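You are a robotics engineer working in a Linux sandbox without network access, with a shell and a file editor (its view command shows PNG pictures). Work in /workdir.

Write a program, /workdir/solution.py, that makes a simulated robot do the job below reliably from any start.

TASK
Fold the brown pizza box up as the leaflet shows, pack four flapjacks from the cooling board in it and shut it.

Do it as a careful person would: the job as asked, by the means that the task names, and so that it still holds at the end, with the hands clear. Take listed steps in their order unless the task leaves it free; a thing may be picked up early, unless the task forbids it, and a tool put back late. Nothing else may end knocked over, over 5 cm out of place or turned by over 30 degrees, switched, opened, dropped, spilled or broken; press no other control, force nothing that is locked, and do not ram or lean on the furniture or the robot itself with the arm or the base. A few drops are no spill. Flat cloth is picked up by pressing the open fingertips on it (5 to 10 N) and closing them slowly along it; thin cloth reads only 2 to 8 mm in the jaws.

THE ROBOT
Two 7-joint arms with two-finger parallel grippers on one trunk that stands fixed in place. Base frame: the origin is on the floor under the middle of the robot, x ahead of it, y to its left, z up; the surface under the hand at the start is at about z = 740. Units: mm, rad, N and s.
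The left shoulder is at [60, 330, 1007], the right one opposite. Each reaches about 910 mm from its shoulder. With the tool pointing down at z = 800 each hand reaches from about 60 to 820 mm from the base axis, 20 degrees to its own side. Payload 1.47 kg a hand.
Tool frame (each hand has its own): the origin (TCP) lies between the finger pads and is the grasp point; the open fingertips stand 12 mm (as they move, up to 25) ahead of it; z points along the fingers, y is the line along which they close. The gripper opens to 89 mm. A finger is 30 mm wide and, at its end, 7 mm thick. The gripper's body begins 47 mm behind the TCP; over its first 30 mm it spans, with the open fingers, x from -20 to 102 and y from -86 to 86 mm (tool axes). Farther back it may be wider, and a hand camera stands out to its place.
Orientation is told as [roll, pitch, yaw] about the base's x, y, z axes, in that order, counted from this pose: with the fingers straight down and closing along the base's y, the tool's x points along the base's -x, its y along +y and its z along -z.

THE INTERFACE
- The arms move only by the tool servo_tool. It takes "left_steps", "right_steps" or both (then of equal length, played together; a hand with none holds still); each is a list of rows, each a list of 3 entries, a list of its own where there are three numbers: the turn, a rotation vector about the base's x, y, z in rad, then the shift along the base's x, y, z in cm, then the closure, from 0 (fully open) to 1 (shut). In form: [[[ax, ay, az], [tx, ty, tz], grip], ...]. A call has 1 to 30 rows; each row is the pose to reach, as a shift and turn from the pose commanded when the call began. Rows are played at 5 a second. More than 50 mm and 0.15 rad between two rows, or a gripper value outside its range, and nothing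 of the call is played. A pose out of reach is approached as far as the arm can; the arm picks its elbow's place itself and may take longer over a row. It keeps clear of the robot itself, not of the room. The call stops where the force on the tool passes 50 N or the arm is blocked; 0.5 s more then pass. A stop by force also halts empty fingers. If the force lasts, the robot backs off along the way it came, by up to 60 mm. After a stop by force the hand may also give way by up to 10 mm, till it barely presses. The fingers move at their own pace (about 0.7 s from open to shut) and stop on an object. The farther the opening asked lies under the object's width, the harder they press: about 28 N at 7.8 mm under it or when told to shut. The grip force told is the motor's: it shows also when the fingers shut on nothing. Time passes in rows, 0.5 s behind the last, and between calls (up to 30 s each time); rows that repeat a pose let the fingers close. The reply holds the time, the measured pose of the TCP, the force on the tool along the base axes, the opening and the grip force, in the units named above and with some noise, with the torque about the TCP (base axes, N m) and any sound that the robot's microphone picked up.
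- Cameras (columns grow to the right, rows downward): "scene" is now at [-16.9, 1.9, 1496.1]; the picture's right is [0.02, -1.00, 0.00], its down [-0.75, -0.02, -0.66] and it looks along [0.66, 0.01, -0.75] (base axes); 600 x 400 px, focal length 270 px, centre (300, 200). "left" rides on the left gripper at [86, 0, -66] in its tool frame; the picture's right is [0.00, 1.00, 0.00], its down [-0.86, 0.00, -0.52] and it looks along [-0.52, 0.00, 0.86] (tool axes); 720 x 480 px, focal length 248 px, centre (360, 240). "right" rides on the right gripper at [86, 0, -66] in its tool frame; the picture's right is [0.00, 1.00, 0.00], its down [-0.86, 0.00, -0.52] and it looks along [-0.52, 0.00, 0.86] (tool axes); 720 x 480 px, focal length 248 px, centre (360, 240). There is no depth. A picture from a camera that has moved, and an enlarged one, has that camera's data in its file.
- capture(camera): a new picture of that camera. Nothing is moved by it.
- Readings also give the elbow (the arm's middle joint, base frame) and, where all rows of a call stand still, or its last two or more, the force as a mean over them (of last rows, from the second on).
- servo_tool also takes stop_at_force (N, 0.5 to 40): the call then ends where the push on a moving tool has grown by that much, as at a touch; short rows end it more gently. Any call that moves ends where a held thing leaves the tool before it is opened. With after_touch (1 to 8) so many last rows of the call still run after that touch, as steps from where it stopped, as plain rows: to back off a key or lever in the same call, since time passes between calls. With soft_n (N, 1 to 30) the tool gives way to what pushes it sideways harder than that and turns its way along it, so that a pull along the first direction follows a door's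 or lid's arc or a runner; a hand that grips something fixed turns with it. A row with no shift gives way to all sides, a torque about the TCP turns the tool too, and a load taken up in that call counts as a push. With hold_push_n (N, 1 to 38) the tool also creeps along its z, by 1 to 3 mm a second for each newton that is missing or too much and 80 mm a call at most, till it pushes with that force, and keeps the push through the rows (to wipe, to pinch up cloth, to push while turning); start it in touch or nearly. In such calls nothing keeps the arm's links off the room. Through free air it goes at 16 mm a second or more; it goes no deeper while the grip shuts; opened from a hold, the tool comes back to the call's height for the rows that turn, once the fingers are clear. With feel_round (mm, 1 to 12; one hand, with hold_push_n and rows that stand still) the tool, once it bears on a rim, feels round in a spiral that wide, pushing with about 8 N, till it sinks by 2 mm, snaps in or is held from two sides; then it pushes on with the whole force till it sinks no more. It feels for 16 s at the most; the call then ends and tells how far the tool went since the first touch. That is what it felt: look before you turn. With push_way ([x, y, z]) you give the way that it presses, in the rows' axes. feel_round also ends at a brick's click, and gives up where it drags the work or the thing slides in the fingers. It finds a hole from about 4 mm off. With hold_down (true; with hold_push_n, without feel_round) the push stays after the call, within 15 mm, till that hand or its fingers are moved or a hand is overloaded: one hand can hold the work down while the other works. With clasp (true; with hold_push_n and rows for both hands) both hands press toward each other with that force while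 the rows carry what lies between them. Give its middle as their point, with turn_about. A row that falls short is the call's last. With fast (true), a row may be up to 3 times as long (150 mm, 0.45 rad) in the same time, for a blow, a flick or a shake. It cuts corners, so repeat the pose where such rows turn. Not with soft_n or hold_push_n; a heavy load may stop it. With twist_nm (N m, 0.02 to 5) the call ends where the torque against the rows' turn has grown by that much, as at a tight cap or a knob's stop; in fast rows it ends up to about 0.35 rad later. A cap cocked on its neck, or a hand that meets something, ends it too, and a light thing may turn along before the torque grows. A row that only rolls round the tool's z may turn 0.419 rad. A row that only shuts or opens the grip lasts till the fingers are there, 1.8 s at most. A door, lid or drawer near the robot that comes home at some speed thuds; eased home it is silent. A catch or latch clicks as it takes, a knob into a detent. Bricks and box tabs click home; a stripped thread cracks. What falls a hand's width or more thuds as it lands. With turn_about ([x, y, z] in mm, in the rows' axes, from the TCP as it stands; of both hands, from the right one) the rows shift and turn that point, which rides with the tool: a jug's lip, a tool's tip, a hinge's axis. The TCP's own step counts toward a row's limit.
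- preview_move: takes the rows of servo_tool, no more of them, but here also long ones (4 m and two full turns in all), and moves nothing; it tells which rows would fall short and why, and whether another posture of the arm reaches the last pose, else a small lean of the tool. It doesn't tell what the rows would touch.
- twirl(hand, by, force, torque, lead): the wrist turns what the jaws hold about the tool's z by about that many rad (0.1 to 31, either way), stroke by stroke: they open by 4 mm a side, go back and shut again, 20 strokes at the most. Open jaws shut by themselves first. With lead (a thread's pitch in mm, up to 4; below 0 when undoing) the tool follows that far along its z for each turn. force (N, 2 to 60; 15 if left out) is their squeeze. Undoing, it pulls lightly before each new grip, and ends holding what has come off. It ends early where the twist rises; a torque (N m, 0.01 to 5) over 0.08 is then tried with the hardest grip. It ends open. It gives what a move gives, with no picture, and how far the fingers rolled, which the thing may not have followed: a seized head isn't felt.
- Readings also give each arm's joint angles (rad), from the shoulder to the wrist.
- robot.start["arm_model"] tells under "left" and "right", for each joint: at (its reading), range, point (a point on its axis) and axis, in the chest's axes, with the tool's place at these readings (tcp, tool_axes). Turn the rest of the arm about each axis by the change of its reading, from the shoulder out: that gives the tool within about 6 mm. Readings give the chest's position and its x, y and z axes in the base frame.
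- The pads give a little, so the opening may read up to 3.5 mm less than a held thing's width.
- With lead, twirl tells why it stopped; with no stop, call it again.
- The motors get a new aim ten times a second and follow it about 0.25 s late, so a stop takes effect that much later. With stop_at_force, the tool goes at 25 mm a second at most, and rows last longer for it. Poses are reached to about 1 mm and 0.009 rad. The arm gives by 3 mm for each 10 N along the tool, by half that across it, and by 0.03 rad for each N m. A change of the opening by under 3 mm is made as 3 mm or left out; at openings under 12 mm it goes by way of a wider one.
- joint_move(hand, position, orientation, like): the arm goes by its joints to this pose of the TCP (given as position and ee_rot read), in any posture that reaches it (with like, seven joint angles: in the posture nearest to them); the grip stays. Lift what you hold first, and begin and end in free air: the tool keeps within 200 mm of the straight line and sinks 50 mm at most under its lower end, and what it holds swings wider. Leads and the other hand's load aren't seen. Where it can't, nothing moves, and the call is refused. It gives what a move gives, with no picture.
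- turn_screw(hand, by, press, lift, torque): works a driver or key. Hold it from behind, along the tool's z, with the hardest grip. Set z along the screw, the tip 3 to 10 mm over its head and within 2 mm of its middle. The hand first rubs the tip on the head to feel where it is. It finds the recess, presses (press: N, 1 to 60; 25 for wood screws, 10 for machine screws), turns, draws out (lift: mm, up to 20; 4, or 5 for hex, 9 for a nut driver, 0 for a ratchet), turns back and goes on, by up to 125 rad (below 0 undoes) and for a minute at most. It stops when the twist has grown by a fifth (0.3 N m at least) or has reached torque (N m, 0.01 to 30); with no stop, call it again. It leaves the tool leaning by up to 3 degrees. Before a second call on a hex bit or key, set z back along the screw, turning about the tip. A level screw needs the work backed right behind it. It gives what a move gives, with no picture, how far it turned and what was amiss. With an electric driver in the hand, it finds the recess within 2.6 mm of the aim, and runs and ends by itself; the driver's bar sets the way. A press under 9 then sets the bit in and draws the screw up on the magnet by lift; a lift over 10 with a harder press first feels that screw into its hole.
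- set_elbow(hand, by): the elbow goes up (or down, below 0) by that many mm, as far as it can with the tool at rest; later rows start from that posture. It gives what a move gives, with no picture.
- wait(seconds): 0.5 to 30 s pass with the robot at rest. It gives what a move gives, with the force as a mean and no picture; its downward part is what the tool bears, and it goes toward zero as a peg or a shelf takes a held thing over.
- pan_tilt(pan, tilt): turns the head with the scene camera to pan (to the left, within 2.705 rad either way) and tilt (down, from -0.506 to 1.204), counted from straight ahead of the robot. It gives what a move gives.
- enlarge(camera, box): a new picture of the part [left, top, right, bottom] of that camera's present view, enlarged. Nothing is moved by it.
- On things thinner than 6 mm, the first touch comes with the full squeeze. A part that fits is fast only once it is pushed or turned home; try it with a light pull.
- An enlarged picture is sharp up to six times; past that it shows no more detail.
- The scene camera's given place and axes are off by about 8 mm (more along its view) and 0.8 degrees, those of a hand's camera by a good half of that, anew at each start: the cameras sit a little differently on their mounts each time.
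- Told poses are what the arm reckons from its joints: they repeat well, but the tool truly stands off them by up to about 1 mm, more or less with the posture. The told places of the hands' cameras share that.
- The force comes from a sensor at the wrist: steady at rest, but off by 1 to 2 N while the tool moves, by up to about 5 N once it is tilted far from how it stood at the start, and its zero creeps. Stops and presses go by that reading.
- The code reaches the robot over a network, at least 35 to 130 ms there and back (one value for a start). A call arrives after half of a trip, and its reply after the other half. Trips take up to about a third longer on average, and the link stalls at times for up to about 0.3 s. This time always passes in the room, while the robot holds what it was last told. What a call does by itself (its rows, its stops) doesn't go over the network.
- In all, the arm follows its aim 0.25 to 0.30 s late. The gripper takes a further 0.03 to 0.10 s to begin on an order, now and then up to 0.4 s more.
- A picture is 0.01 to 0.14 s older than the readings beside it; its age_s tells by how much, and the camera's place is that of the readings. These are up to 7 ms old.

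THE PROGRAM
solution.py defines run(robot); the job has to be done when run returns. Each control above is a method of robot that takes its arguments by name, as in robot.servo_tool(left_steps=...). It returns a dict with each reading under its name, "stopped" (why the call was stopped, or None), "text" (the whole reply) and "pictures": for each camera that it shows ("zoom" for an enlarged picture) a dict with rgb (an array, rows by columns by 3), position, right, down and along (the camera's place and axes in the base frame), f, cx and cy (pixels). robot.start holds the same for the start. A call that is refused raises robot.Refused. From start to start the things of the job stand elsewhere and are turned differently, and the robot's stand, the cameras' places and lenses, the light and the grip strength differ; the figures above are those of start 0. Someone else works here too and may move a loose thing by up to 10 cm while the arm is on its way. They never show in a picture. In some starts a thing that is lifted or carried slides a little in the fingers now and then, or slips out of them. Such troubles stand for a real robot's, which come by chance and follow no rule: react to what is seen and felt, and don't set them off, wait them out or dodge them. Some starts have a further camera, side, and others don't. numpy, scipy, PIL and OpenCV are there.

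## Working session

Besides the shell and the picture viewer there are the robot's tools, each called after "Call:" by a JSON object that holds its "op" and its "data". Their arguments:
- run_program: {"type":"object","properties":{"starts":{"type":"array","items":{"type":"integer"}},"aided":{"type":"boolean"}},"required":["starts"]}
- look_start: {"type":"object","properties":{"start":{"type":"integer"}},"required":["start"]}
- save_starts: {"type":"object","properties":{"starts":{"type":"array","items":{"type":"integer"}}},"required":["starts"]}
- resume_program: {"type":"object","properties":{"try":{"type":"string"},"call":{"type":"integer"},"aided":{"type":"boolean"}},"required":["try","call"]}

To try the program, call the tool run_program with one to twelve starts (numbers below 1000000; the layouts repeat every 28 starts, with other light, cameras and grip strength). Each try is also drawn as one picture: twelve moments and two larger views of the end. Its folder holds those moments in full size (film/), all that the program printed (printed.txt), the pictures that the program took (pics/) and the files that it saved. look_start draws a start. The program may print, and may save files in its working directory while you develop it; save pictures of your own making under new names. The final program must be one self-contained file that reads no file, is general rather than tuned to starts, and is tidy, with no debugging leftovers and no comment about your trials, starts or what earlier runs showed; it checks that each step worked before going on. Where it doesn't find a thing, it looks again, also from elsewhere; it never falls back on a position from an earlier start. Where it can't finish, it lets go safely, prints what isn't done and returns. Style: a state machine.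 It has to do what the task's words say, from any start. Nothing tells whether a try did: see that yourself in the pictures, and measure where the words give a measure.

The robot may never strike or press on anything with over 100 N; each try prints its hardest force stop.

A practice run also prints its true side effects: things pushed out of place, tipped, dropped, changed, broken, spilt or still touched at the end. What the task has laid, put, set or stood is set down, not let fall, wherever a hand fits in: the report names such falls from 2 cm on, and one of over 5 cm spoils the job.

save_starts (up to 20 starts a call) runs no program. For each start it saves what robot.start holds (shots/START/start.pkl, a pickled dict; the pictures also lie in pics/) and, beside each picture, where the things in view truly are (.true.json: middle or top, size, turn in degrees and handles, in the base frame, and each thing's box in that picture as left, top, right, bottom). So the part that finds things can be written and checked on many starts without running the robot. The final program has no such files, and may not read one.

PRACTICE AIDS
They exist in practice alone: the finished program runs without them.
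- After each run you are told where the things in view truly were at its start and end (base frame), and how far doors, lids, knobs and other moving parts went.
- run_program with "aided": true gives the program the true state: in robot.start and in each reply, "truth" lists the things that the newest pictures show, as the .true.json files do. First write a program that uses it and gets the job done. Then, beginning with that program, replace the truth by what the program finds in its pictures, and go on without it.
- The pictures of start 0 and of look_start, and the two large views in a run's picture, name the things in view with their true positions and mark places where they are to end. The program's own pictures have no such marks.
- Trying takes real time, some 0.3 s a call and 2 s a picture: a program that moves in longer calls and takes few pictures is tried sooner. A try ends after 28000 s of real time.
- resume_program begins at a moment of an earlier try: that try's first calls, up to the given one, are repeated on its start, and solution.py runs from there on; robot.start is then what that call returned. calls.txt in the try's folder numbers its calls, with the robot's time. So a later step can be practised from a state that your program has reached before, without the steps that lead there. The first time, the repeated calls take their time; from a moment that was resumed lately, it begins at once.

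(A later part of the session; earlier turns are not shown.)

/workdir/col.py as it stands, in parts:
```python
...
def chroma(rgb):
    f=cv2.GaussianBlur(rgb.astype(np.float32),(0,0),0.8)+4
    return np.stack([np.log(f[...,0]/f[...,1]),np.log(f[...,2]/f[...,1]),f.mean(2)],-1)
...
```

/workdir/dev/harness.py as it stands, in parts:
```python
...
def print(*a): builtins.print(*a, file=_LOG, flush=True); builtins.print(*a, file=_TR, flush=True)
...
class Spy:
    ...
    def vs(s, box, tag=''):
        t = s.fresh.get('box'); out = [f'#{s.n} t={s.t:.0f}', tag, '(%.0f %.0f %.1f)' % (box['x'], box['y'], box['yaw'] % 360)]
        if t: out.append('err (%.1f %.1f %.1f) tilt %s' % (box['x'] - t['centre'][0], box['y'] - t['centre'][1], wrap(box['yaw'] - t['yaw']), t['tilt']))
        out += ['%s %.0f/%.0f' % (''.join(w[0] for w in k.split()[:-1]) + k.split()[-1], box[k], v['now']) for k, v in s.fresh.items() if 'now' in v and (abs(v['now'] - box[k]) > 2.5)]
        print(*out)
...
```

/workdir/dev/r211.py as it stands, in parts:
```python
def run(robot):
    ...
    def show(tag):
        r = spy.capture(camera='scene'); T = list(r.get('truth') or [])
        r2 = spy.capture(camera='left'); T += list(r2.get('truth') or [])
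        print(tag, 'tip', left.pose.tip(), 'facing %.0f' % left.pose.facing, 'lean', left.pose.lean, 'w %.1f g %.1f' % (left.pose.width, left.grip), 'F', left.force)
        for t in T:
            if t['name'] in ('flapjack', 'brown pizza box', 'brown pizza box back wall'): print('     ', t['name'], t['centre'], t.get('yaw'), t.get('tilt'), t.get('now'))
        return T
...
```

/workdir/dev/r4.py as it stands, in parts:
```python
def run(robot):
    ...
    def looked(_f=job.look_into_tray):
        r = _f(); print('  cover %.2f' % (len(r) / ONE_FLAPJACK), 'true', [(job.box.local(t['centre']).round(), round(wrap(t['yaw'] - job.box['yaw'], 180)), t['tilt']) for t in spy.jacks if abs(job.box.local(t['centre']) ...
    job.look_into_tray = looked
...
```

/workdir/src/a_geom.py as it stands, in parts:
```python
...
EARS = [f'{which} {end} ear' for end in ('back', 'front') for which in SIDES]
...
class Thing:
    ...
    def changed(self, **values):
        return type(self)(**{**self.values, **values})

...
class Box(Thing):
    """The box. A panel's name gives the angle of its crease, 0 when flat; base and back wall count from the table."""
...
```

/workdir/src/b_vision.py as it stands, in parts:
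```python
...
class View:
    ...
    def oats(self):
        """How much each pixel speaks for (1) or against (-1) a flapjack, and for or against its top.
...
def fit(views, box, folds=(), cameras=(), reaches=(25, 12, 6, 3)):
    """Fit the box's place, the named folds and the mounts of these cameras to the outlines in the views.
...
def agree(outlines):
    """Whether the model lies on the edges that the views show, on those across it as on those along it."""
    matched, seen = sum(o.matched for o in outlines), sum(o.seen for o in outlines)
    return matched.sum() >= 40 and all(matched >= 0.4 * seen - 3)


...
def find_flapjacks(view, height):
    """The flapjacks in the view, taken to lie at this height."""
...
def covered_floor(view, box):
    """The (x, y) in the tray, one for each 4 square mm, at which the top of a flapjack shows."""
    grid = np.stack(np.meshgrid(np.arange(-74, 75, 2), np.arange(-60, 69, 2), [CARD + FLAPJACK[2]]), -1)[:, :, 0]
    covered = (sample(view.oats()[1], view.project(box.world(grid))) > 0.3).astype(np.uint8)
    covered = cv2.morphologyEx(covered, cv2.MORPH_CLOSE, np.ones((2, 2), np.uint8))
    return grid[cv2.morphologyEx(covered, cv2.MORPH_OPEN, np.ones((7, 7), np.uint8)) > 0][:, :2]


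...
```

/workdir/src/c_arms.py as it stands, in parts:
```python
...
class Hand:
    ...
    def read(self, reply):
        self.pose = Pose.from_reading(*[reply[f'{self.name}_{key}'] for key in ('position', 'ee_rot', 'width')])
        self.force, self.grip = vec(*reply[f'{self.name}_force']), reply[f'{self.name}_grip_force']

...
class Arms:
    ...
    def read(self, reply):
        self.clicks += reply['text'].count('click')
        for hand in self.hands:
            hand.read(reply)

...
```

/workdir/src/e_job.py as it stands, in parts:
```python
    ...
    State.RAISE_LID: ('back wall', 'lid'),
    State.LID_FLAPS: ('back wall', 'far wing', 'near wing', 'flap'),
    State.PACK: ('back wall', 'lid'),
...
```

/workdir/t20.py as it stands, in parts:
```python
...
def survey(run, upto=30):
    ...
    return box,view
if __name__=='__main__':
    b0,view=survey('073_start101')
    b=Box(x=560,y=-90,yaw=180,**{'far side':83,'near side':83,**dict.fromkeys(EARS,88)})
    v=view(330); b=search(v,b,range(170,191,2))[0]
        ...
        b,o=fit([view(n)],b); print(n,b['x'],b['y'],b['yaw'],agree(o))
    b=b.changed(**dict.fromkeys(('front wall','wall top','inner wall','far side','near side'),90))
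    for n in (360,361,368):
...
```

View /tmp/end077.png

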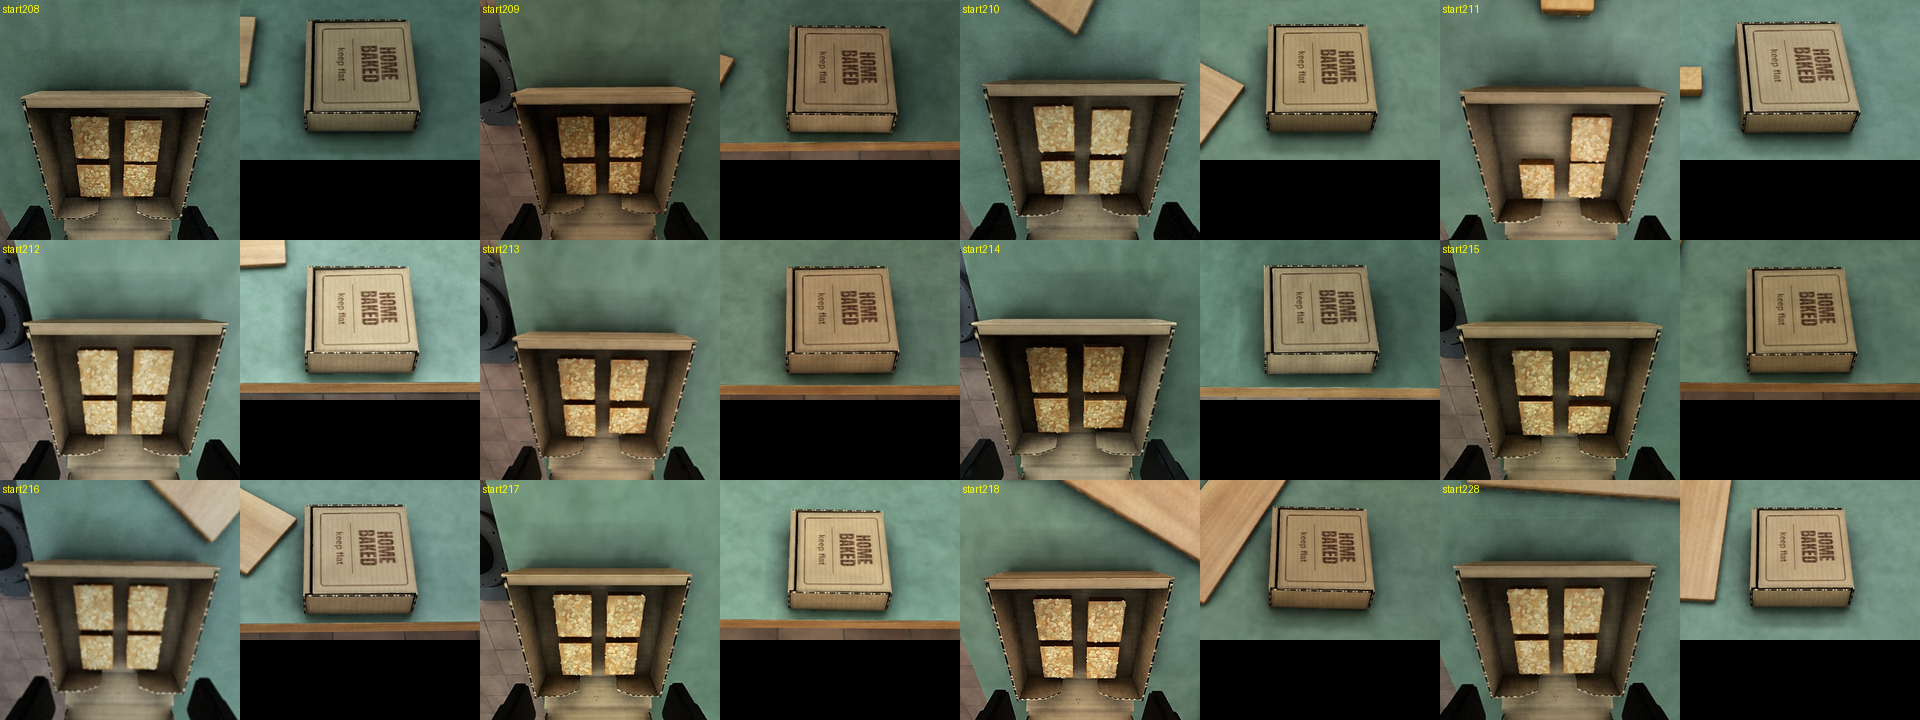

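```bash
cd /workdir && cat > t24.py <<'E'
exec(open('t20.py').read().split("if __name__")[0])
b0,view=survey('077_start211')
F=dict.fromkeys(('front wall','wall top','inner wall','far side','near side',*EARS),90)
b=Box(x=500,y=-90,yaw=180,**F,**{'back wall':40,'lid':9,'far wing':96,'near wing':96,'flap':68})
for n in (346,371,425,453,477,578):
    v=view(n); bb=b.changed(y=-59 if n<400 else -90); bb,o=fit([v],bb,['back wall','lid']); print(n,'%.0f %.0f'%(bb['x'],bb['y']),agree(o),'cover %.2f'%(len(covered_floor(v,bb))/500))
ims=[]
for n in (484,580,481,410,376):
    v=view(n); body,top=v.oats(); yellow=v.camera.card.sum()-v.chroma.sum(2)
    print(n,[(round(j['x']),round(j['y'])) for j in find_flapjacks(v,10)])
    g=lambda a:np.dstack([np.clip(a,0,255).astype(np.uint8)]*3)
    ims.append(np.hstack([cv2.resize(x,(450,300)) for x in (v.rgb,g(128+127*body),g(128+127*top),g(128+600*yellow))]))
Image.fromarray(np.vstack(ims[:4])).save('/tmp/m6.png')
E
python3 t24.py
```

```text
346 503 -59 True cover 0.00
371 502 -59 True cover 1.26
425 506 -85 False cover 0.00
453 506 -79 False cover 0.49
477 506 -78 False cover 0.54
578 506 -68 False cover 0.33
484 [(478, -191), (534, -149), (528, -196)]
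580 [(477, -196), (536, -150)]
481 [(531, -151), (530, -198), (470, -200), (501, -10)]
410 [(494, 68), (515, 144), (532, -163)]
376 [(678, 182), (599, 163), (545, 104), (530, -70)]
```

View /tmp/m6.png

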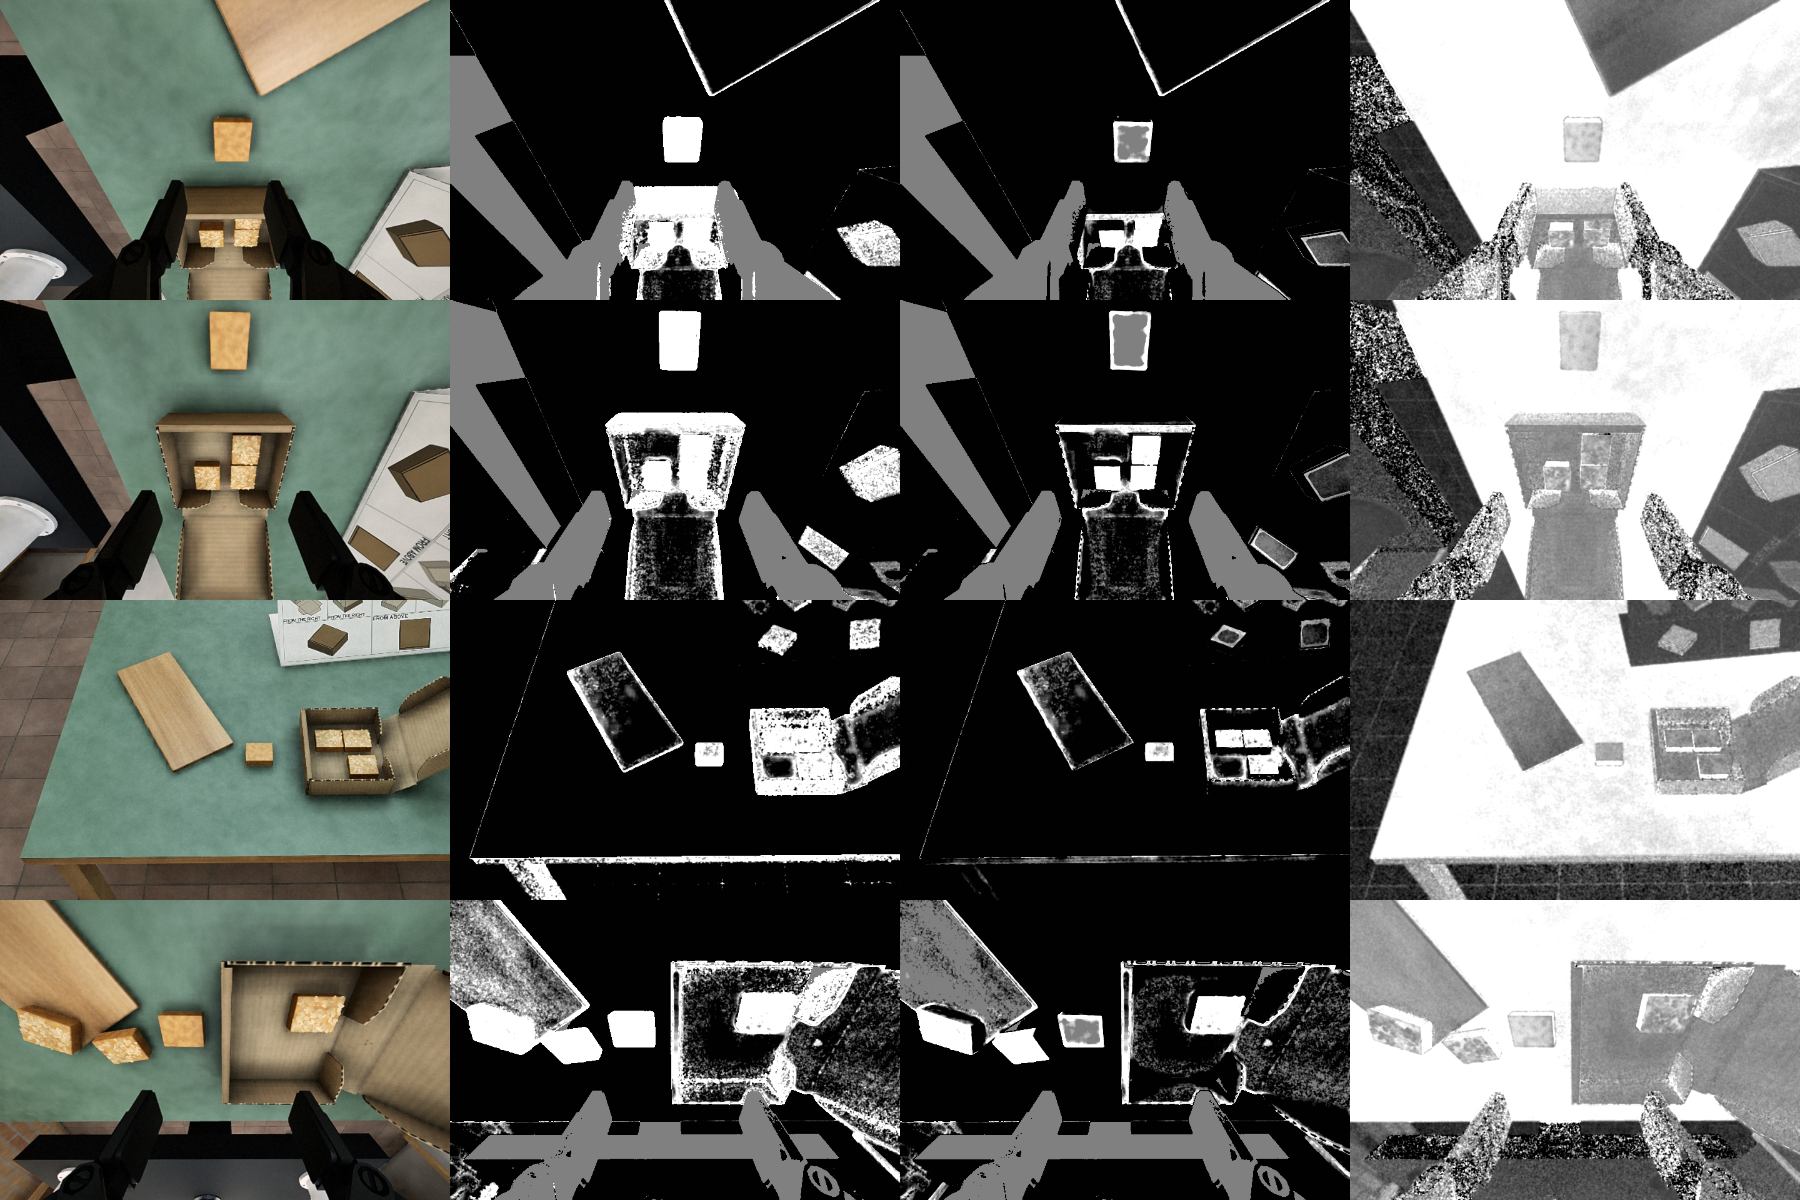

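```bash
cd /workdir; md5sum solution.py final_077.py; wc -l src/*.py; cat src/e_job.py
```

```text
6392eeef0693688da5c5efca0cdff279  solution.py
6392eeef0693688da5c5efca0cdff279  final_077.py
  165 src/a_geom.py
  377 src/b_vision.py
  225 src/c_arms.py
  180 src/d_plans.py
  702 src/e_job.py
 1649 total
# ---------------------------------------------------------------- the job

State = Enum('State', 'SURVEY ALIGN SIDES EARS FRONT RAISE_LID LID_FLAPS PACK SHUT RECOVER DONE')

WORK = {
    State.SURVEY: 'finding the flat box',
    State.SIDES: 'folding the sides up',
    State.EARS: 'folding the ears in',
    State.FRONT: 'rolling the front wall over',
    State.RAISE_LID: 'raising the back wall and lid',
    State.LID_FLAPS: "folding the lid's wings and flap",
    State.PACK: 'packing the four flapjacks',
    State.SHUT: 'shutting the box',
}
TRIES = 5
FLAPJACKS = 4
ONE_FLAPJACK = 500      # places that it covers on the tray's floor
FOLDS = {
    State.SIDES: ('far side', 'near side'),
    State.EARS: EARS,
    State.FRONT: ('front wall', 'wall top', 'inner wall'),
    State.RAISE_LID: ('back wall', 'lid'),
    State.LID_FLAPS: ('back wall', 'far wing', 'near wing', 'flap'),
    State.PACK: ('back wall', 'lid'),
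    State.SHUT: ('back wall', 'lid'),
}


class Job:
    def __init__(self, robot):
        self.robot = robot
        self.arms = Arms(robot)
        self.left, self.right = self.arms.hands
        self.head = Camera(0.8, 8)
        self.box = self.place = Box()
        self.room = None
        self.folded, self.loose, self.packed = set(), [], 0
        self.pending = State.SURVEY

    def run(self):
        steps = {State.SURVEY: self.survey, State.ALIGN: self.align, State.SIDES: self.fold_sides,
                 State.EARS: self.fold_ears, State.FRONT: self.fold_front, State.RAISE_LID: self.raise_lid,
                 State.LID_FLAPS: self.fold_lid_flaps, State.PACK: self.pack, State.SHUT: self.shut,
                 State.RECOVER: self.recover}
        state, failures = State.SURVEY, Counter()
        while state is not State.DONE:
            if state in WORK:
                self.pending = state
            try:
                state = steps[state]()
            except (Trouble, self.robot.Refused) as trouble:
                print(f'While {WORK[self.pending]}: {trouble}.')
                failures[self.pending] += 1
                if failures[self.pending] > TRIES + FLAPJACKS * (self.pending is State.PACK):
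                    return self.give_up()
                state = State.RECOVER
        print('The box is folded, packed and shut.')

    def give_up(self):
        self.clear_hands()
        print('Not done:', '; '.join(text for state, text in WORK.items() if state.value >= self.pending.value))

    def clear_hands(self):
        for action in Hand.let_go, Hand.park:
            for hand in self.right, self.left:
                try:
                    action(hand)
                except (Trouble, self.robot.Refused) as trouble:
                    print(f'While drawing the {hand.name} hand back: {trouble}.')

    def recover(self):
        """Let go, and take the work up again from how things are now."""
        self.clear_hands()
        if self.pending is State.SURVEY:
            return State.SURVEY
        self.review()
        return self.pending if self.is_shut() else State.ALIGN

    # ---- looking

    def view(self, camera, picture):
        return View(camera, picture, self.room.edge if self.room else 0)

    def see(self, hand):
        return self.view(hand.camera, self.robot.capture(camera=hand.name)['pictures'][hand.name])

    def overview(self):
        return self.view(self.head, self.robot.capture(camera='scene')['pictures']['scene'])

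    def close_up(self, overview, points):
        """The part of the head camera's view that holds these points, enlarged."""
        pixels = overview.project(points)
        corners = np.clip([pixels.min(0) - 12, pixels.max(0) + 12], 0, overview.shape[::-1])
        reply = self.robot.enlarge(camera='scene', box=corners.ravel().tolist())
        return self.view(self.head, reply['pictures']['zoom'])

    def over(self, hand, point, facing, height):
        """A pose from which the hand's camera has this point in its clear view."""
        tip = vec(*point[:2], TABLE + height) + way(facing) * (0.38 * height - 60)
        tip[0] = min(tip[0], self.room.edge + 220, 600)
        tip[1] = hand.side * max(hand.side * tip[1], -200)
        return hand.pointing(tip, facing, width=OPEN)

    def locate(self, *hands):
        """Find the box anew with the cameras of these hands, from where they are."""
        views = [self.see(hand) for hand in hands]
        box, outlines = fit(views, self.box, [name for name in ('back wall', 'lid') if 2 < self.box[name] < 80])
        if not agree(outlines):
            raise Trouble('the box is not where it was')
        self.box = box
        return views

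    def review(self):
        """With all three cameras, find the box afresh and see how the folds of the present step stand."""
        folds = [name for name in FOLDS[self.pending] if name not in self.folded]
        overview = self.overview()
        box = find_again(overview, self.box, folds)
        views = [self.close_up(overview, box.corners())]
        for hand in self.right, self.left:
            hand.go(self.over(hand, box.world((0, 40, 0)), 90 * hand.side, 230))
            views.append(self.see(hand))
            hand.go(hand.parked)
        for _ in range(2):
            box = fit_folds(views, fit(views, box)[0], folds)
        box, outlines = fit(views, box)
        if not agree(outlines):
            raise Trouble('the box is not found')
        self.box, self.room = box, Room(overview, box)

    def assume(self, angle, *names):
        self.box = self.box.changed(**dict.fromkeys(names, angle))

    def hover(self, hand, spot, facing, height=130):
        hand.go(*hand.via(hand.at(self.box, (*spot, height), facing, width=OPEN), 75), slack=30)

    def check(self, hand, least, *names):
        """Make sure with this hand's camera that the named folds stand at this angle or more."""
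        seen = fit_folds([self.see(hand)], self.box, names)
        for name in names:
            if seen[name] < least:
                self.box = seen
                raise Trouble(f'the {name} stands at only {seen[name]:.0f} degrees')
        self.folded.update(names)

    def is_shut(self):
        return self.box['back wall'] > 80 and self.box['back wall'] + self.box['lid'] > 172

    def in_place(self, along_x, along_y, turn):
        return (abs(self.box['x'] - self.place['x']) < along_x and abs(self.box['y'] - self.place['y']) < along_y
                and abs(wrap(self.box['yaw'] - WORK_YAW)) < turn)

    def survey(self):
        """Find the blank and the free table round it, and learn from the blank how the cameras sit."""
        for hand in self.arms.hands:
            hand.take_posture()
        self.arms.read(self.robot.pan_tilt(pan=0.0, tilt=0.85))
        overview = self.overview()
        self.box, _ = fit([overview], search(overview, self.box, range(0, 360, 4))[0])
        self.room = Room(overview, self.box)
        views = [overview, self.close_up(overview, self.box.corners())]
        middle = self.box.world((0, 60, 0))
        for hand in self.right, self.left:
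            for facing, aside, height in (90, 150, 190), (90, -50, 110), (0, -20, 260), (0, 90, 120):
                hand.go(self.over(hand, middle + vec(0, aside * hand.side, 0), facing * hand.side, height))
                views.append(self.see(hand))
            hand.go(hand.parked)
        cameras = [self.head, self.left.camera, self.right.camera]
        self.box, outlines = fit(views, self.box, cameras=cameras, reaches=(40, 25, 12, 6, 3))
        if not all(agree([outline]) for outline in outlines[1:]):
            raise Trouble('the views of the blank do not agree')
        for camera in cameras:
            camera.settle_colours(views, self.box)
        self.room = Room(overview, self.box)
        self.pending = State.SIDES
        return State.ALIGN

    # ---- moving the box to its place

    def align(self):
        """Slide the flat blank, or drag the finished tray, to where both arms can work on it."""
        tray = self.pending.value > State.FRONT.value
        for strokes in range(20):
            route = plan_route(self.room, self.box, -60 if tray else -90)
            self.place = route[-1]
            if self.in_place(9, 15, 4) or self.folded and not strokes and self.in_place(14, 22, 6):
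                return self.pending
            (self.drag if tray else self.slide)([self.box] + route)
        raise Trouble('the box does not come to its place')

    def on_front_wall(self, place, height=30, width=0.0, tilt=0):
        """The left hand astride the front wall, with the tray tipped forward by this angle."""
        point = vec(0, -78, 0) + about((1, 0, 0), tilt) @ vec(0, 5, height)
        return self.left.at(place, point, FAR, FRONT, tilt, width)

    def pinch_front(self):
        """Take the tray by its front wall with the left hand, while the right one looks on."""
        left = self.left
        self.hover(self.right, (0, 200), BACK, 200)
        left.go(*left.via(self.on_front_wall(self.box, 120, OPEN), 85))
        self.locate(*self.arms.hands)
        left.go(self.on_front_wall(self.box, 70, 36), self.on_front_wall(self.box, 30, 36), step=25)
        left.go(self.on_front_wall(self.box), dwell=4)
        if not 6 < left.pose.width < 13:
            raise Trouble('the left fingers miss the front wall')

    def release_front(self):
        self.left.go(self.left.aim.opened(30), dwell=2)
        self.left.lift_off(60)

    def drag(self, route):
        self.pinch_front()
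        self.right.park()
        self.left.go(*[self.on_front_wall(place) for place in route[2:]], step=20, turn=5, dwell=2)
        self.box = route[-1]
        self.release_front()
        self.hover(self.right, (0, 200), BACK, 200)
        self.locate(self.right)

    def slide(self, route):
        """Slide the blank under both hands along as much of the route as one stroke allows."""
        while not (spots := press_spots(self.arms, self.room, route)):
            route = route[:-1]
            if len(route) < 2:
                raise Trouble('there is no place on the blank for both hands')

        def pressing(hand, place, height):
            spot = place.world(spots[self.arms.hands.index(hand)] + UP * (CARD + 15 * sin(10) + height))
            facing = min(90 * hand.side + place['yaw'] - (route[0]['yaw'] + route[-1]['yaw']) / 2,
                         heading(spot - hand.shoulder) + WRIST_PLAY)
            return hand.pointing(spot - 15 * way(facing), facing, 10 * way(facing))

        hands = self.arms.hands
        self.arms.go({hand: hand.via(pressing(hand, self.box, 70), 90) for hand in hands})
        self.locate(*hands)
        if np.linalg.norm(self.box.world((0, 60, 0)) - route[0].world((0, 60, 0))) > 15:
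            return
        self.arms.go({hand: [pressing(hand, self.box, 6)] for hand in hands})
        heights = {}
        for hand in hands:
            if not hand.go(pressing(hand, self.box, -6), step=2, stop_at_force=3):
                raise Trouble('a hand misses the blank')
            heights[hand] = hand.pose.tip()[2] - pressing(hand, self.box, 0).tip()[2] - 5
        self.arms.go({hand: [pressing(hand, self.box, heights[hand])] for hand in hands}, dwell=1)
        for leg in np.array_split(route[1:], math.ceil(len(route) / 5)):
            for hand in hands:
                heights[hand] -= np.clip((19 - hand.force[2]) / 3.3, -2, 2)
            self.arms.go({hand: [pressing(hand, step, heights[hand]) for step in leg] for hand in hands}, step=20)
            self.box = fit([self.see(hand) for hand in hands], leg[-1])[0]
            if np.linalg.norm(self.box.corners() - leg[-1].corners(), axis=1).max() > 22:
                break
        self.arms.go({hand: [pressing(hand, leg[-1], 8), pressing(hand, leg[-1], 90)] for hand in hands})
        self.locate(*hands)

    # ---- folding the tray

    def hold_down(self, hand, spot, width, force, pull=0, lean=20):
        """Press a flat panel onto the table, the hand leaning away from the other one."""
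        if hand.holding:
            return
        facing = FRONT if hand is self.left else BACK

        def pose():
            return hand.at(self.box, (*spot, CARD + 3 + 15 * sin(lean)), facing, facing, lean, width)

        hand.go(*hand.via(hand.above(pose(), 75), 85))
        self.locate(*self.arms.hands)
        if not self.in_place(20, 40, 8):
            raise Trouble('the box has left its place')
        hand.go(hand.above(pose(), 50), pose(), step=25)
        hand.hold(force, pull)

    def fold_up(self, name, offset, facing, peak, seconds, width=OPEN):
        """Fold a panel up with the right hand, so far over that it springs back to where it should be."""
        hand, crease = self.right, Crease(self.right, self.box, name, offset, facing)
        length, radius = crease.length, crease.length - 10
        crease.prise()
        hand.go(crease.pose(length + 2, 22), crease.pose(length + 5, 15), crease.pose(length + 5, 2), step=10)
        hand.go(crease.pose(length - 6, 2, 8), dwell=1)
        hand.go(*[crease.arc(angle, length - 8, 15) for angle in np.linspace(15, 56, 6)], step=14)
        hand.go(crease.pose(13, radius - 4, 10, (OPEN + width) / 2),
                *[crease.on_face(angle, radius, width) for angle in np.linspace(90, peak, 6)], step=8, dwell=2)
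        for _ in range(2):
            short = crease.on_face(peak, radius, width).tcp - hand.pose.tcp
            hand.go(hand.aim.shifted(short), dwell=2)
        hand.go(hand.aim, dwell=5 * seconds)
        hand.go(*[crease.on_face(a, r, width) for a, r in ((peak - 18, radius), (100, radius + 4), (75, radius + 6))],
                crease.pose(25, 75, width=width), step=15)

    def fold_sides(self):
        for which, sign in SIDES.items():
            name = f'{which} side'
            if name in self.folded:
                continue
            if self.left.holding:
                self.left.lift_off()
            self.hover(self.right, (0, 70), BACK)
            self.hold_down(self.left, (-15 * sign, -50), 50, 37, 4 * sign * self.box.axes[:, 0])
            self.locate(self.right)
            self.fold_up(name, (0, 35), BACK, 152, 6)
            self.assume(87, name)
            self.assume(-15, f'{which} front ear', f'{which} back ear')
            self.hover(self.right, (75 * sign, 70), BACK)
            self.check(self.right, 70, name)
        return State.EARS

    def fold_ear(self, hand, sign, end, peak):
        """Sweep a closed finger round the ear's crease."""
        def pose(angle, z=9):
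            along, face = vec(-sin(angle), cos(angle)), vec(cos(angle), sin(angle))
            x, y = vec(82, 73) + 40 * along + face * (13.5 * abs(face[0]) + 15 * abs(face[1]) + 1.5)
            return hand.at(self.box, (sign * x, end * y, z), BACK * end)
< truncated lines 321-398 >
...      """Press the wall top down while the pinch lets the tabs find their slots."""
        left, right = self.left, self.right
        right.lift_off(70)
        way_in = (70, 20, 100), (70, -73, 85), (66, -73, 63)
        right.go(*[right.at(self.box, point, BACK, NEAR, 40) for point in way_in])
        home = self.arms.clicks + 2
        for force in 10, 22, 32:
            right.press(force)
        for width in (14, 18, 0) * 3:
            if self.arms.clicks < home:
                left.go(left.aim.opened(width), dwell=3)
        left.go(left.aim.opened(30), dwell=2)
        right.lift_off(50)
        right.go(right.at(self.box, (70, 60, 120), BACK, NEAR, 20, OPEN))
        left.lift_off(70)
        self.hover(left, (0, -220), FAR)

    def fold_front(self):
        left = self.left
        self.hover(left, (0, -140), FAR)
        self.hold_down(self.right, (0, 16), 50, 30, lean=30)
        self.locate(left)
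        if self.box['front wall'] < 15:
            self.raise_front()
        self.roll_front()
        self.latch()
        self.assume(90, *FOLDS[State.FRONT], 'far side', 'near side', 'far front ear', 'near front ear')
        self.hover(self.right, (0, 20), BACK)
        self.locate(self.right)
        self.check(self.right, 78, 'front wall')
        self.pending = State.RAISE_LID
        return State.ALIGN

    # ---- folding the lid

    def behind(self, point, lean=55):
        """The right hand, shut and leaning back, with its fingertips at this (y, z)."""
        return self.right.at(self.box, (0, *point), FAR, BACK, lean)

    def tuck_back_ears(self):
        """See to it that no ear stands out over the back wall, where it would keep the wall down."""
        for peak in 156, 162, 166:
            self.hover(self.right, (0, 90), BACK)
            view = self.see(self.right)
            box, _ = fit([view], self.box)
            out = [sign for which, sign in SIDES.items() if ear_angle(view, box, f'{which} back ear') < 88]
            if not out:
                return self.hover(self.right, (0, 200), BACK, 200)
            for sign in out:
                self.fold_ear(self.right, sign, 1, peak)
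        raise Trouble('a back ear stands out over the back wall')

    def swing_lid(self, bend):
        """Hold the tray, get a finger under the lid, stand the back wall up and bend the lid forward by this angle."""
        left, right = self.left, self.right
        right.park()
        self.pinch_front()
        end = 143 if self.box['flap'] > 30 else 183
        slope = self.box['back wall']
        if slope < 15:
            self.tuck_back_ears()
        reach = lid_point(slope, 0, end)[0]
        self.arms.go({left: [self.on_front_wall(self.box, tilt=12 if slope < 10 else 0)],
                      right: [self.behind((reach + 70, 150), 30), self.behind((reach + 45, 40))]}, turn=6)
        height = max(14, lid_point(slope - 10, 0, end)[1] - 10)
        right.go(self.behind((reach + 35, height)), self.behind((reach - 24, height)), step=20)

        def pushing(back, lid=0):
            return self.behind(lid_point(back, lid, np.interp(back, [20, 80], [end - 23, 122]), 8))

        start = max(20, slope)
        self.arms.go({left: [self.on_front_wall(self.box)], right: [pushing(start)]}, step=10, turn=3)
        right.go(*[pushing(back) for back in np.linspace(start, 90, 5)], pushing(90, bend / 2), pushing(90, bend),
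                 step=22, dwell=10)
        right.go(pushing(90, 5), pushing(65, 5), pushing(40), self.behind(lid_point(33, 0, end + 60), 45), step=30)
        right.go(right.at(self.box, (0, 280, 260), BACK, width=OPEN))
        self.assume(40, 'back wall')
        self.assume(bend / 3, 'lid')
        self.box = fit_folds([self.see(right)], self.box, ['back wall', 'lid'])
        if self.box['back wall'] < 25:
            raise Trouble('the back wall does not stay up')
        self.assume(40, 'back wall')

    def raise_lid(self):
        """Crease the back wall up, then lay the lid back on the table, where its wings and flap can be folded."""
        right = self.right
        self.swing_lid(6)

        def pressing(back, radius):
            return self.behind(lid_point(back, 0, radius, -6), 30)

        right.go(*[pressing(*at) for at in ((65, 230), (60, 165), (45, 165), (30, 165), (15, 150), (1, 135))],
                 step=30, dwell=25)
        right.go(pressing(20, 150), pressing(40, 165), step=30)
        self.release_front()
        self.assume(8, 'back wall')
        self.assume(0, 'lid')
        return State.LID_FLAPS

    def hold_lid(self, spot, width, pull, lean=20):
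        if self.left.holding:
            self.left.lift_off(60)
            self.assume(6, 'back wall')
        self.hover(self.right, (0, 260), BACK, 150)
        self.hold_down(self.left, spot, width, 37, self.box.axes @ pull, lean)
        self.assume(0, 'back wall', 'lid')
        self.locate(self.right)

    def fold_lid_flaps(self):
        for which, sign in SIDES.items():
            name = f'{which} wing'
            if name not in self.folded:
                self.hold_lid((-15 * sign, 152), 50, vec(4 * sign, 0, 0))
                self.fold_up(name, (0, 222), BACK, 165, 6)
                self.assume(96, name)
                self.hover(self.right, (70 * sign, 260), BACK)
                self.check(self.right, 80, name)
        if 'flap' not in self.folded:
            self.hold_lid((20, 170), 0, vec(0, 4, 0), 25)
            self.fold_up('flap', (-25, 0), FAR, 120, 5, 45)
            self.assume(68, 'flap')
            self.hover(self.right, (0, 290), FAR)
            self.check(self.right, 50, 'flap')
        if self.left.holding:
            self.left.lift_off(90)
            self.assume(6, 'back wall')
        self.prop_lid()
        return State.PACK

    def prop_lid(self):
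        """Leave the lid half raised and creased, ready to be shut."""
        if self.box['back wall'] < 25:
            self.swing_lid(27)
            self.release_front()

    # ---- packing

    def on_box(self, jack):
        x, y, _ = self.box.local(jack.world((0, 0, 0)))
        return abs(x) < 90 and -85 < y < 320

    def look_into_tray(self):
        """Find the box anew, and return the places in it that flapjacks cover."""
        self.hover(self.left, (0, -10), FRONT)
        view, = self.locate(self.left)
        return covered_floor(view, self.box)

    def outside(self, view, height=BOARD_HEIGHT):
        return [jack for jack in find_flapjacks(view, height) if jack['x'] > self.room.edge and not self.on_box(jack)]

    def find_loose(self):
        """Look for the flapjacks outside the box: with the head, then from two places with the left hand."""
        left, found = self.left, []
        left.park()
        middle = vec(self.room.edge + 250, self.box['y'] + 280, TABLE)
        for facing in None, 90, -90:
            if facing is None:
                view = self.close_up(self.overview(), middle + vec((-250, 280, 0), (280, -400, 0), (-250, -400, 0)))
            else:
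                left.go(self.over(left, middle, facing, 260))
                view = self.see(left)
            found += [jack for jack in self.outside(view) if all(jack.distance(other) > 35 for other in found)]
            if len(found) + self.packed >= FLAPJACKS:
                break
        if not found:
            raise Trouble('no more flapjacks are found')
        return found

    def follow(self, jack):
        """Update what is known of the loose flapjacks from the left hand's view; returns the one nearest to this."""
        seen = self.outside(self.see(self.left), jack['z'])
        unseen = [known for known in self.loose if all(known.distance(other) > 30 for other in [jack, *seen])]
        self.loose = seen + unseen
        return min(seen, key=jack.distance, default=None)

    def approach(self, grasp):
        """Bring the open fingers over the flapjack; returns where it is then seen, or None if it lies otherwise."""
        left, jack, crowding = self.left, grasp.jack, grasp.crowding(self.loose)
        left.go(*left.via(left.within_reach(grasp.over(jack, 85)), 100))
        for height, period, shift, turn in (85, 180, 14, 20), (34, 90, 5, 8):
            left.go(left.within_reach(grasp.over(jack, height)), step=20)
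            seen = self.follow(jack)
            if not seen or seen.distance(jack) > shift or abs(wrap(seen['yaw'] - jack['yaw'], period)) > turn:
                return None
            if grasp.crowding(self.loose) > crowding + 0.6:
                return None
            jack = seen.changed(yaw=jack['yaw'] + wrap(seen['yaw'] - jack['yaw'], period))
        return jack

    def take(self, grasp, jack):
        """Feel for what the flapjack lies on, grip it gently just over that and lift it; returns whether it comes."""
        left = self.left
        left.go(grasp.over(jack, 24), grasp.over(jack, -jack['z'] - 4), step=2.5, stop_at_force=3)
        ground = left.pose.tip()[2] - grasp.over(jack, 0).tip()[2] + jack['z']
        self.loose = [other for other in self.loose if other.distance(jack) > 30]
        if abs(ground - jack['z']) < 5:
            left.go(left.aim._replace(tcp=left.pose.tcp + 3 * UP))
            left.grip_gently(grasp.span)
        if not left.loaded:
            left.go(left.aim.opened(grasp.span + 16), dwell=2)
            self.loose.append(jack.changed(z=0.0 if ground < 5 else BOARD_HEIGHT))
        left.go(left.within_reach(left.aim.shifted(UP * 28)), step=10)
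        return left.loaded

    def pick(self):
        """Take up the loose flapjack that is best to take next, and return the grasp."""
        failed = []
        for _ in range(12):
            self.loose = self.loose or self.find_loose()
            grasp = min((Grasp(self.left, jack, quarter) for jack in self.loose for quarter in range(4)),
                        key=lambda option: option.cost(self.loose, failed))
            if grasp.lean == math.inf:
                raise Trouble('no flapjack is within reach')
            if jack := self.approach(grasp):
                if self.take(grasp, jack):
                    return grasp
                failed.append(grasp)
        raise Trouble('the fingers do not get hold of a flapjack')

    def put(self, grasp, spot):
        """Carry the flapjack low over the table to the front of the tray, then over its wall, and set it down.

        Returns how high over the tray's floor it came to rest.
        """
        left, (x, y) = self.left, spot

        def pose(x, y, height):
            return left.at(self.box, (x, y, height + 1 + 15 * sin(grasp.lean)), FRONT, BACK, grasp.lean, left.aim.width)

        gate = pose(x, -135, 38)
        corner = gate.shifted(vec(0, max(0, left.aim.tcp[1] - gate.tcp[1]), 0))
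        corner = corner.shifted(vec(np.clip(left.aim.tcp[0] - gate.tcp[0], 0, 80), 0, 0))
        left.go(corner, gate, step=35)
        seen, outlines = fit([self.close_up(self.overview(), self.box.corners())], self.box)
        if not agree(outlines) or np.linalg.norm(seen.world((0, 0, 0)) - self.box.world((0, 0, 0))) > 10:
            raise Trouble('the box is not where it was')
        if left.grip < 0.5:
            raise Trouble('the flapjack has slipped out')
        left.go(pose(x, -115, 64), step=35)
        for share in 1, 0.6, 0.2:
            left.go(pose(share * x, share * y, 64), step=35)
            if not left.go(pose(share * x, share * y, 14), step=5, stop_at_force=3):
                left.go(pose(share * x, share * y, CARD - 4), step=1.5, stop_at_force=3)
            height = left.pose.tip()[2] - pose(x, y, CARD).tip()[2]
            if height < 30:
                left.loaded = False
                left.go(left.aim.opened(grasp.span + 6), dwell=2)
                left.draw_back(60)
                return height
        raise Trouble('the flapjack does not go into the tray')

    def pack(self):
        self.right.park()
        covered, self.loose = self.look_into_tray(), []
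        self.packed = max(self.packed, round(len(covered) / ONE_FLAPJACK))
        while self.packed < FLAPJACKS:
            grasp = self.pick()
            stacked = self.put(grasp, free_spot(covered, grasp.span)) > 12
            before, covered = covered, self.look_into_tray()
            if len(covered) - len(before) < ONE_FLAPJACK / 4 and not stacked:
                raise Trouble('the flapjack does not show in the tray')
            self.packed += 1
        return State.SHUT

    # ---- shutting

    def straddling(self, point, lean):
        """The right hand, open, with its outer pad at this (y, z) behind the back wall."""
        return self.right.at(self.box, (0, *point), FAR, BACK, lean, OPEN, BACK)

    def closing(self, lid):
        """The right hand backing the back wall with one finger while the other holds the lid at this angle."""
        pad = vec(79.5, 38)
        clear = (pad - lid_point(90, 0, 0)) @ vec(cos(lid), sin(lid)) - CARD / 2
        return self.straddling(pad, math.degrees(math.acos(clear / OPEN)) - lid)

    def guiding(self, point):
        """The left hand, shut and leaning forward, with the back of its fingertips at this (y, z)."""
        return self.left.at(self.box, (0, point[0] - 7 * cos(55), point[1] - 7 * sin(55)), FAR, FRONT, 55)

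    def close_lid(self):
        """Bring the lid down with the right hand while the left stops the tray and guides the flap in."""
        left, right = self.left, self.right
        self.prop_lid()
        self.hover(left, (0, -60), FRONT, 150)
        self.locate(left)
        stop = [self.guiding((-90, 42)), self.guiding((-79, 42))]
        left.go(self.guiding((-110, 90)), *stop, step=25)
        right.go(*right.via(self.straddling((290, 60), 55), 150), self.straddling((230, 45), 65))
        right.go(self.straddling((79.5, 38), 65), self.closing(68), step=15, turn=4, dwell=1)
        left.go(self.guiding((-105, 50)), self.guiding(flap_point(68, 65, 33, 14)), step=15)
        left.go(*[self.guiding(flap_point(68, flap, 33)) for flap in (70, 80, 90, 100, 108)], step=6, dwell=1)
        for lid, flap, radius in (73, 103, 26), (79, 99, 15):
            self.arms.go({left: [self.guiding(flap_point(lid, flap, radius))], right: [self.closing(lid)]},
                         step=5, turn=2.3, dwell=1)
        left.go(self.guiding((-95, 66)), *stop, step=15)
        right.go(self.closing(93), turn=2, dwell=20)
        right.go(*[right.aim.shifted(self.box.axes @ by) for by in ((0, 10, 10), (0, 30, 100))], step=10)
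        left.go(self.guiding((-115, 60)), self.guiding((-130, 130)), step=25)
        self.assume(90, 'back wall', 'lid', 'flap')

    def shut(self):
        if not self.is_shut():
            self.close_lid()
            for hand in self.arms.hands:
                hand.park()
            self.review()
        if not self.is_shut():
            raise Trouble('the lid springs open again')
        return State.DONE


def run(robot):
    Job(robot).run()
```

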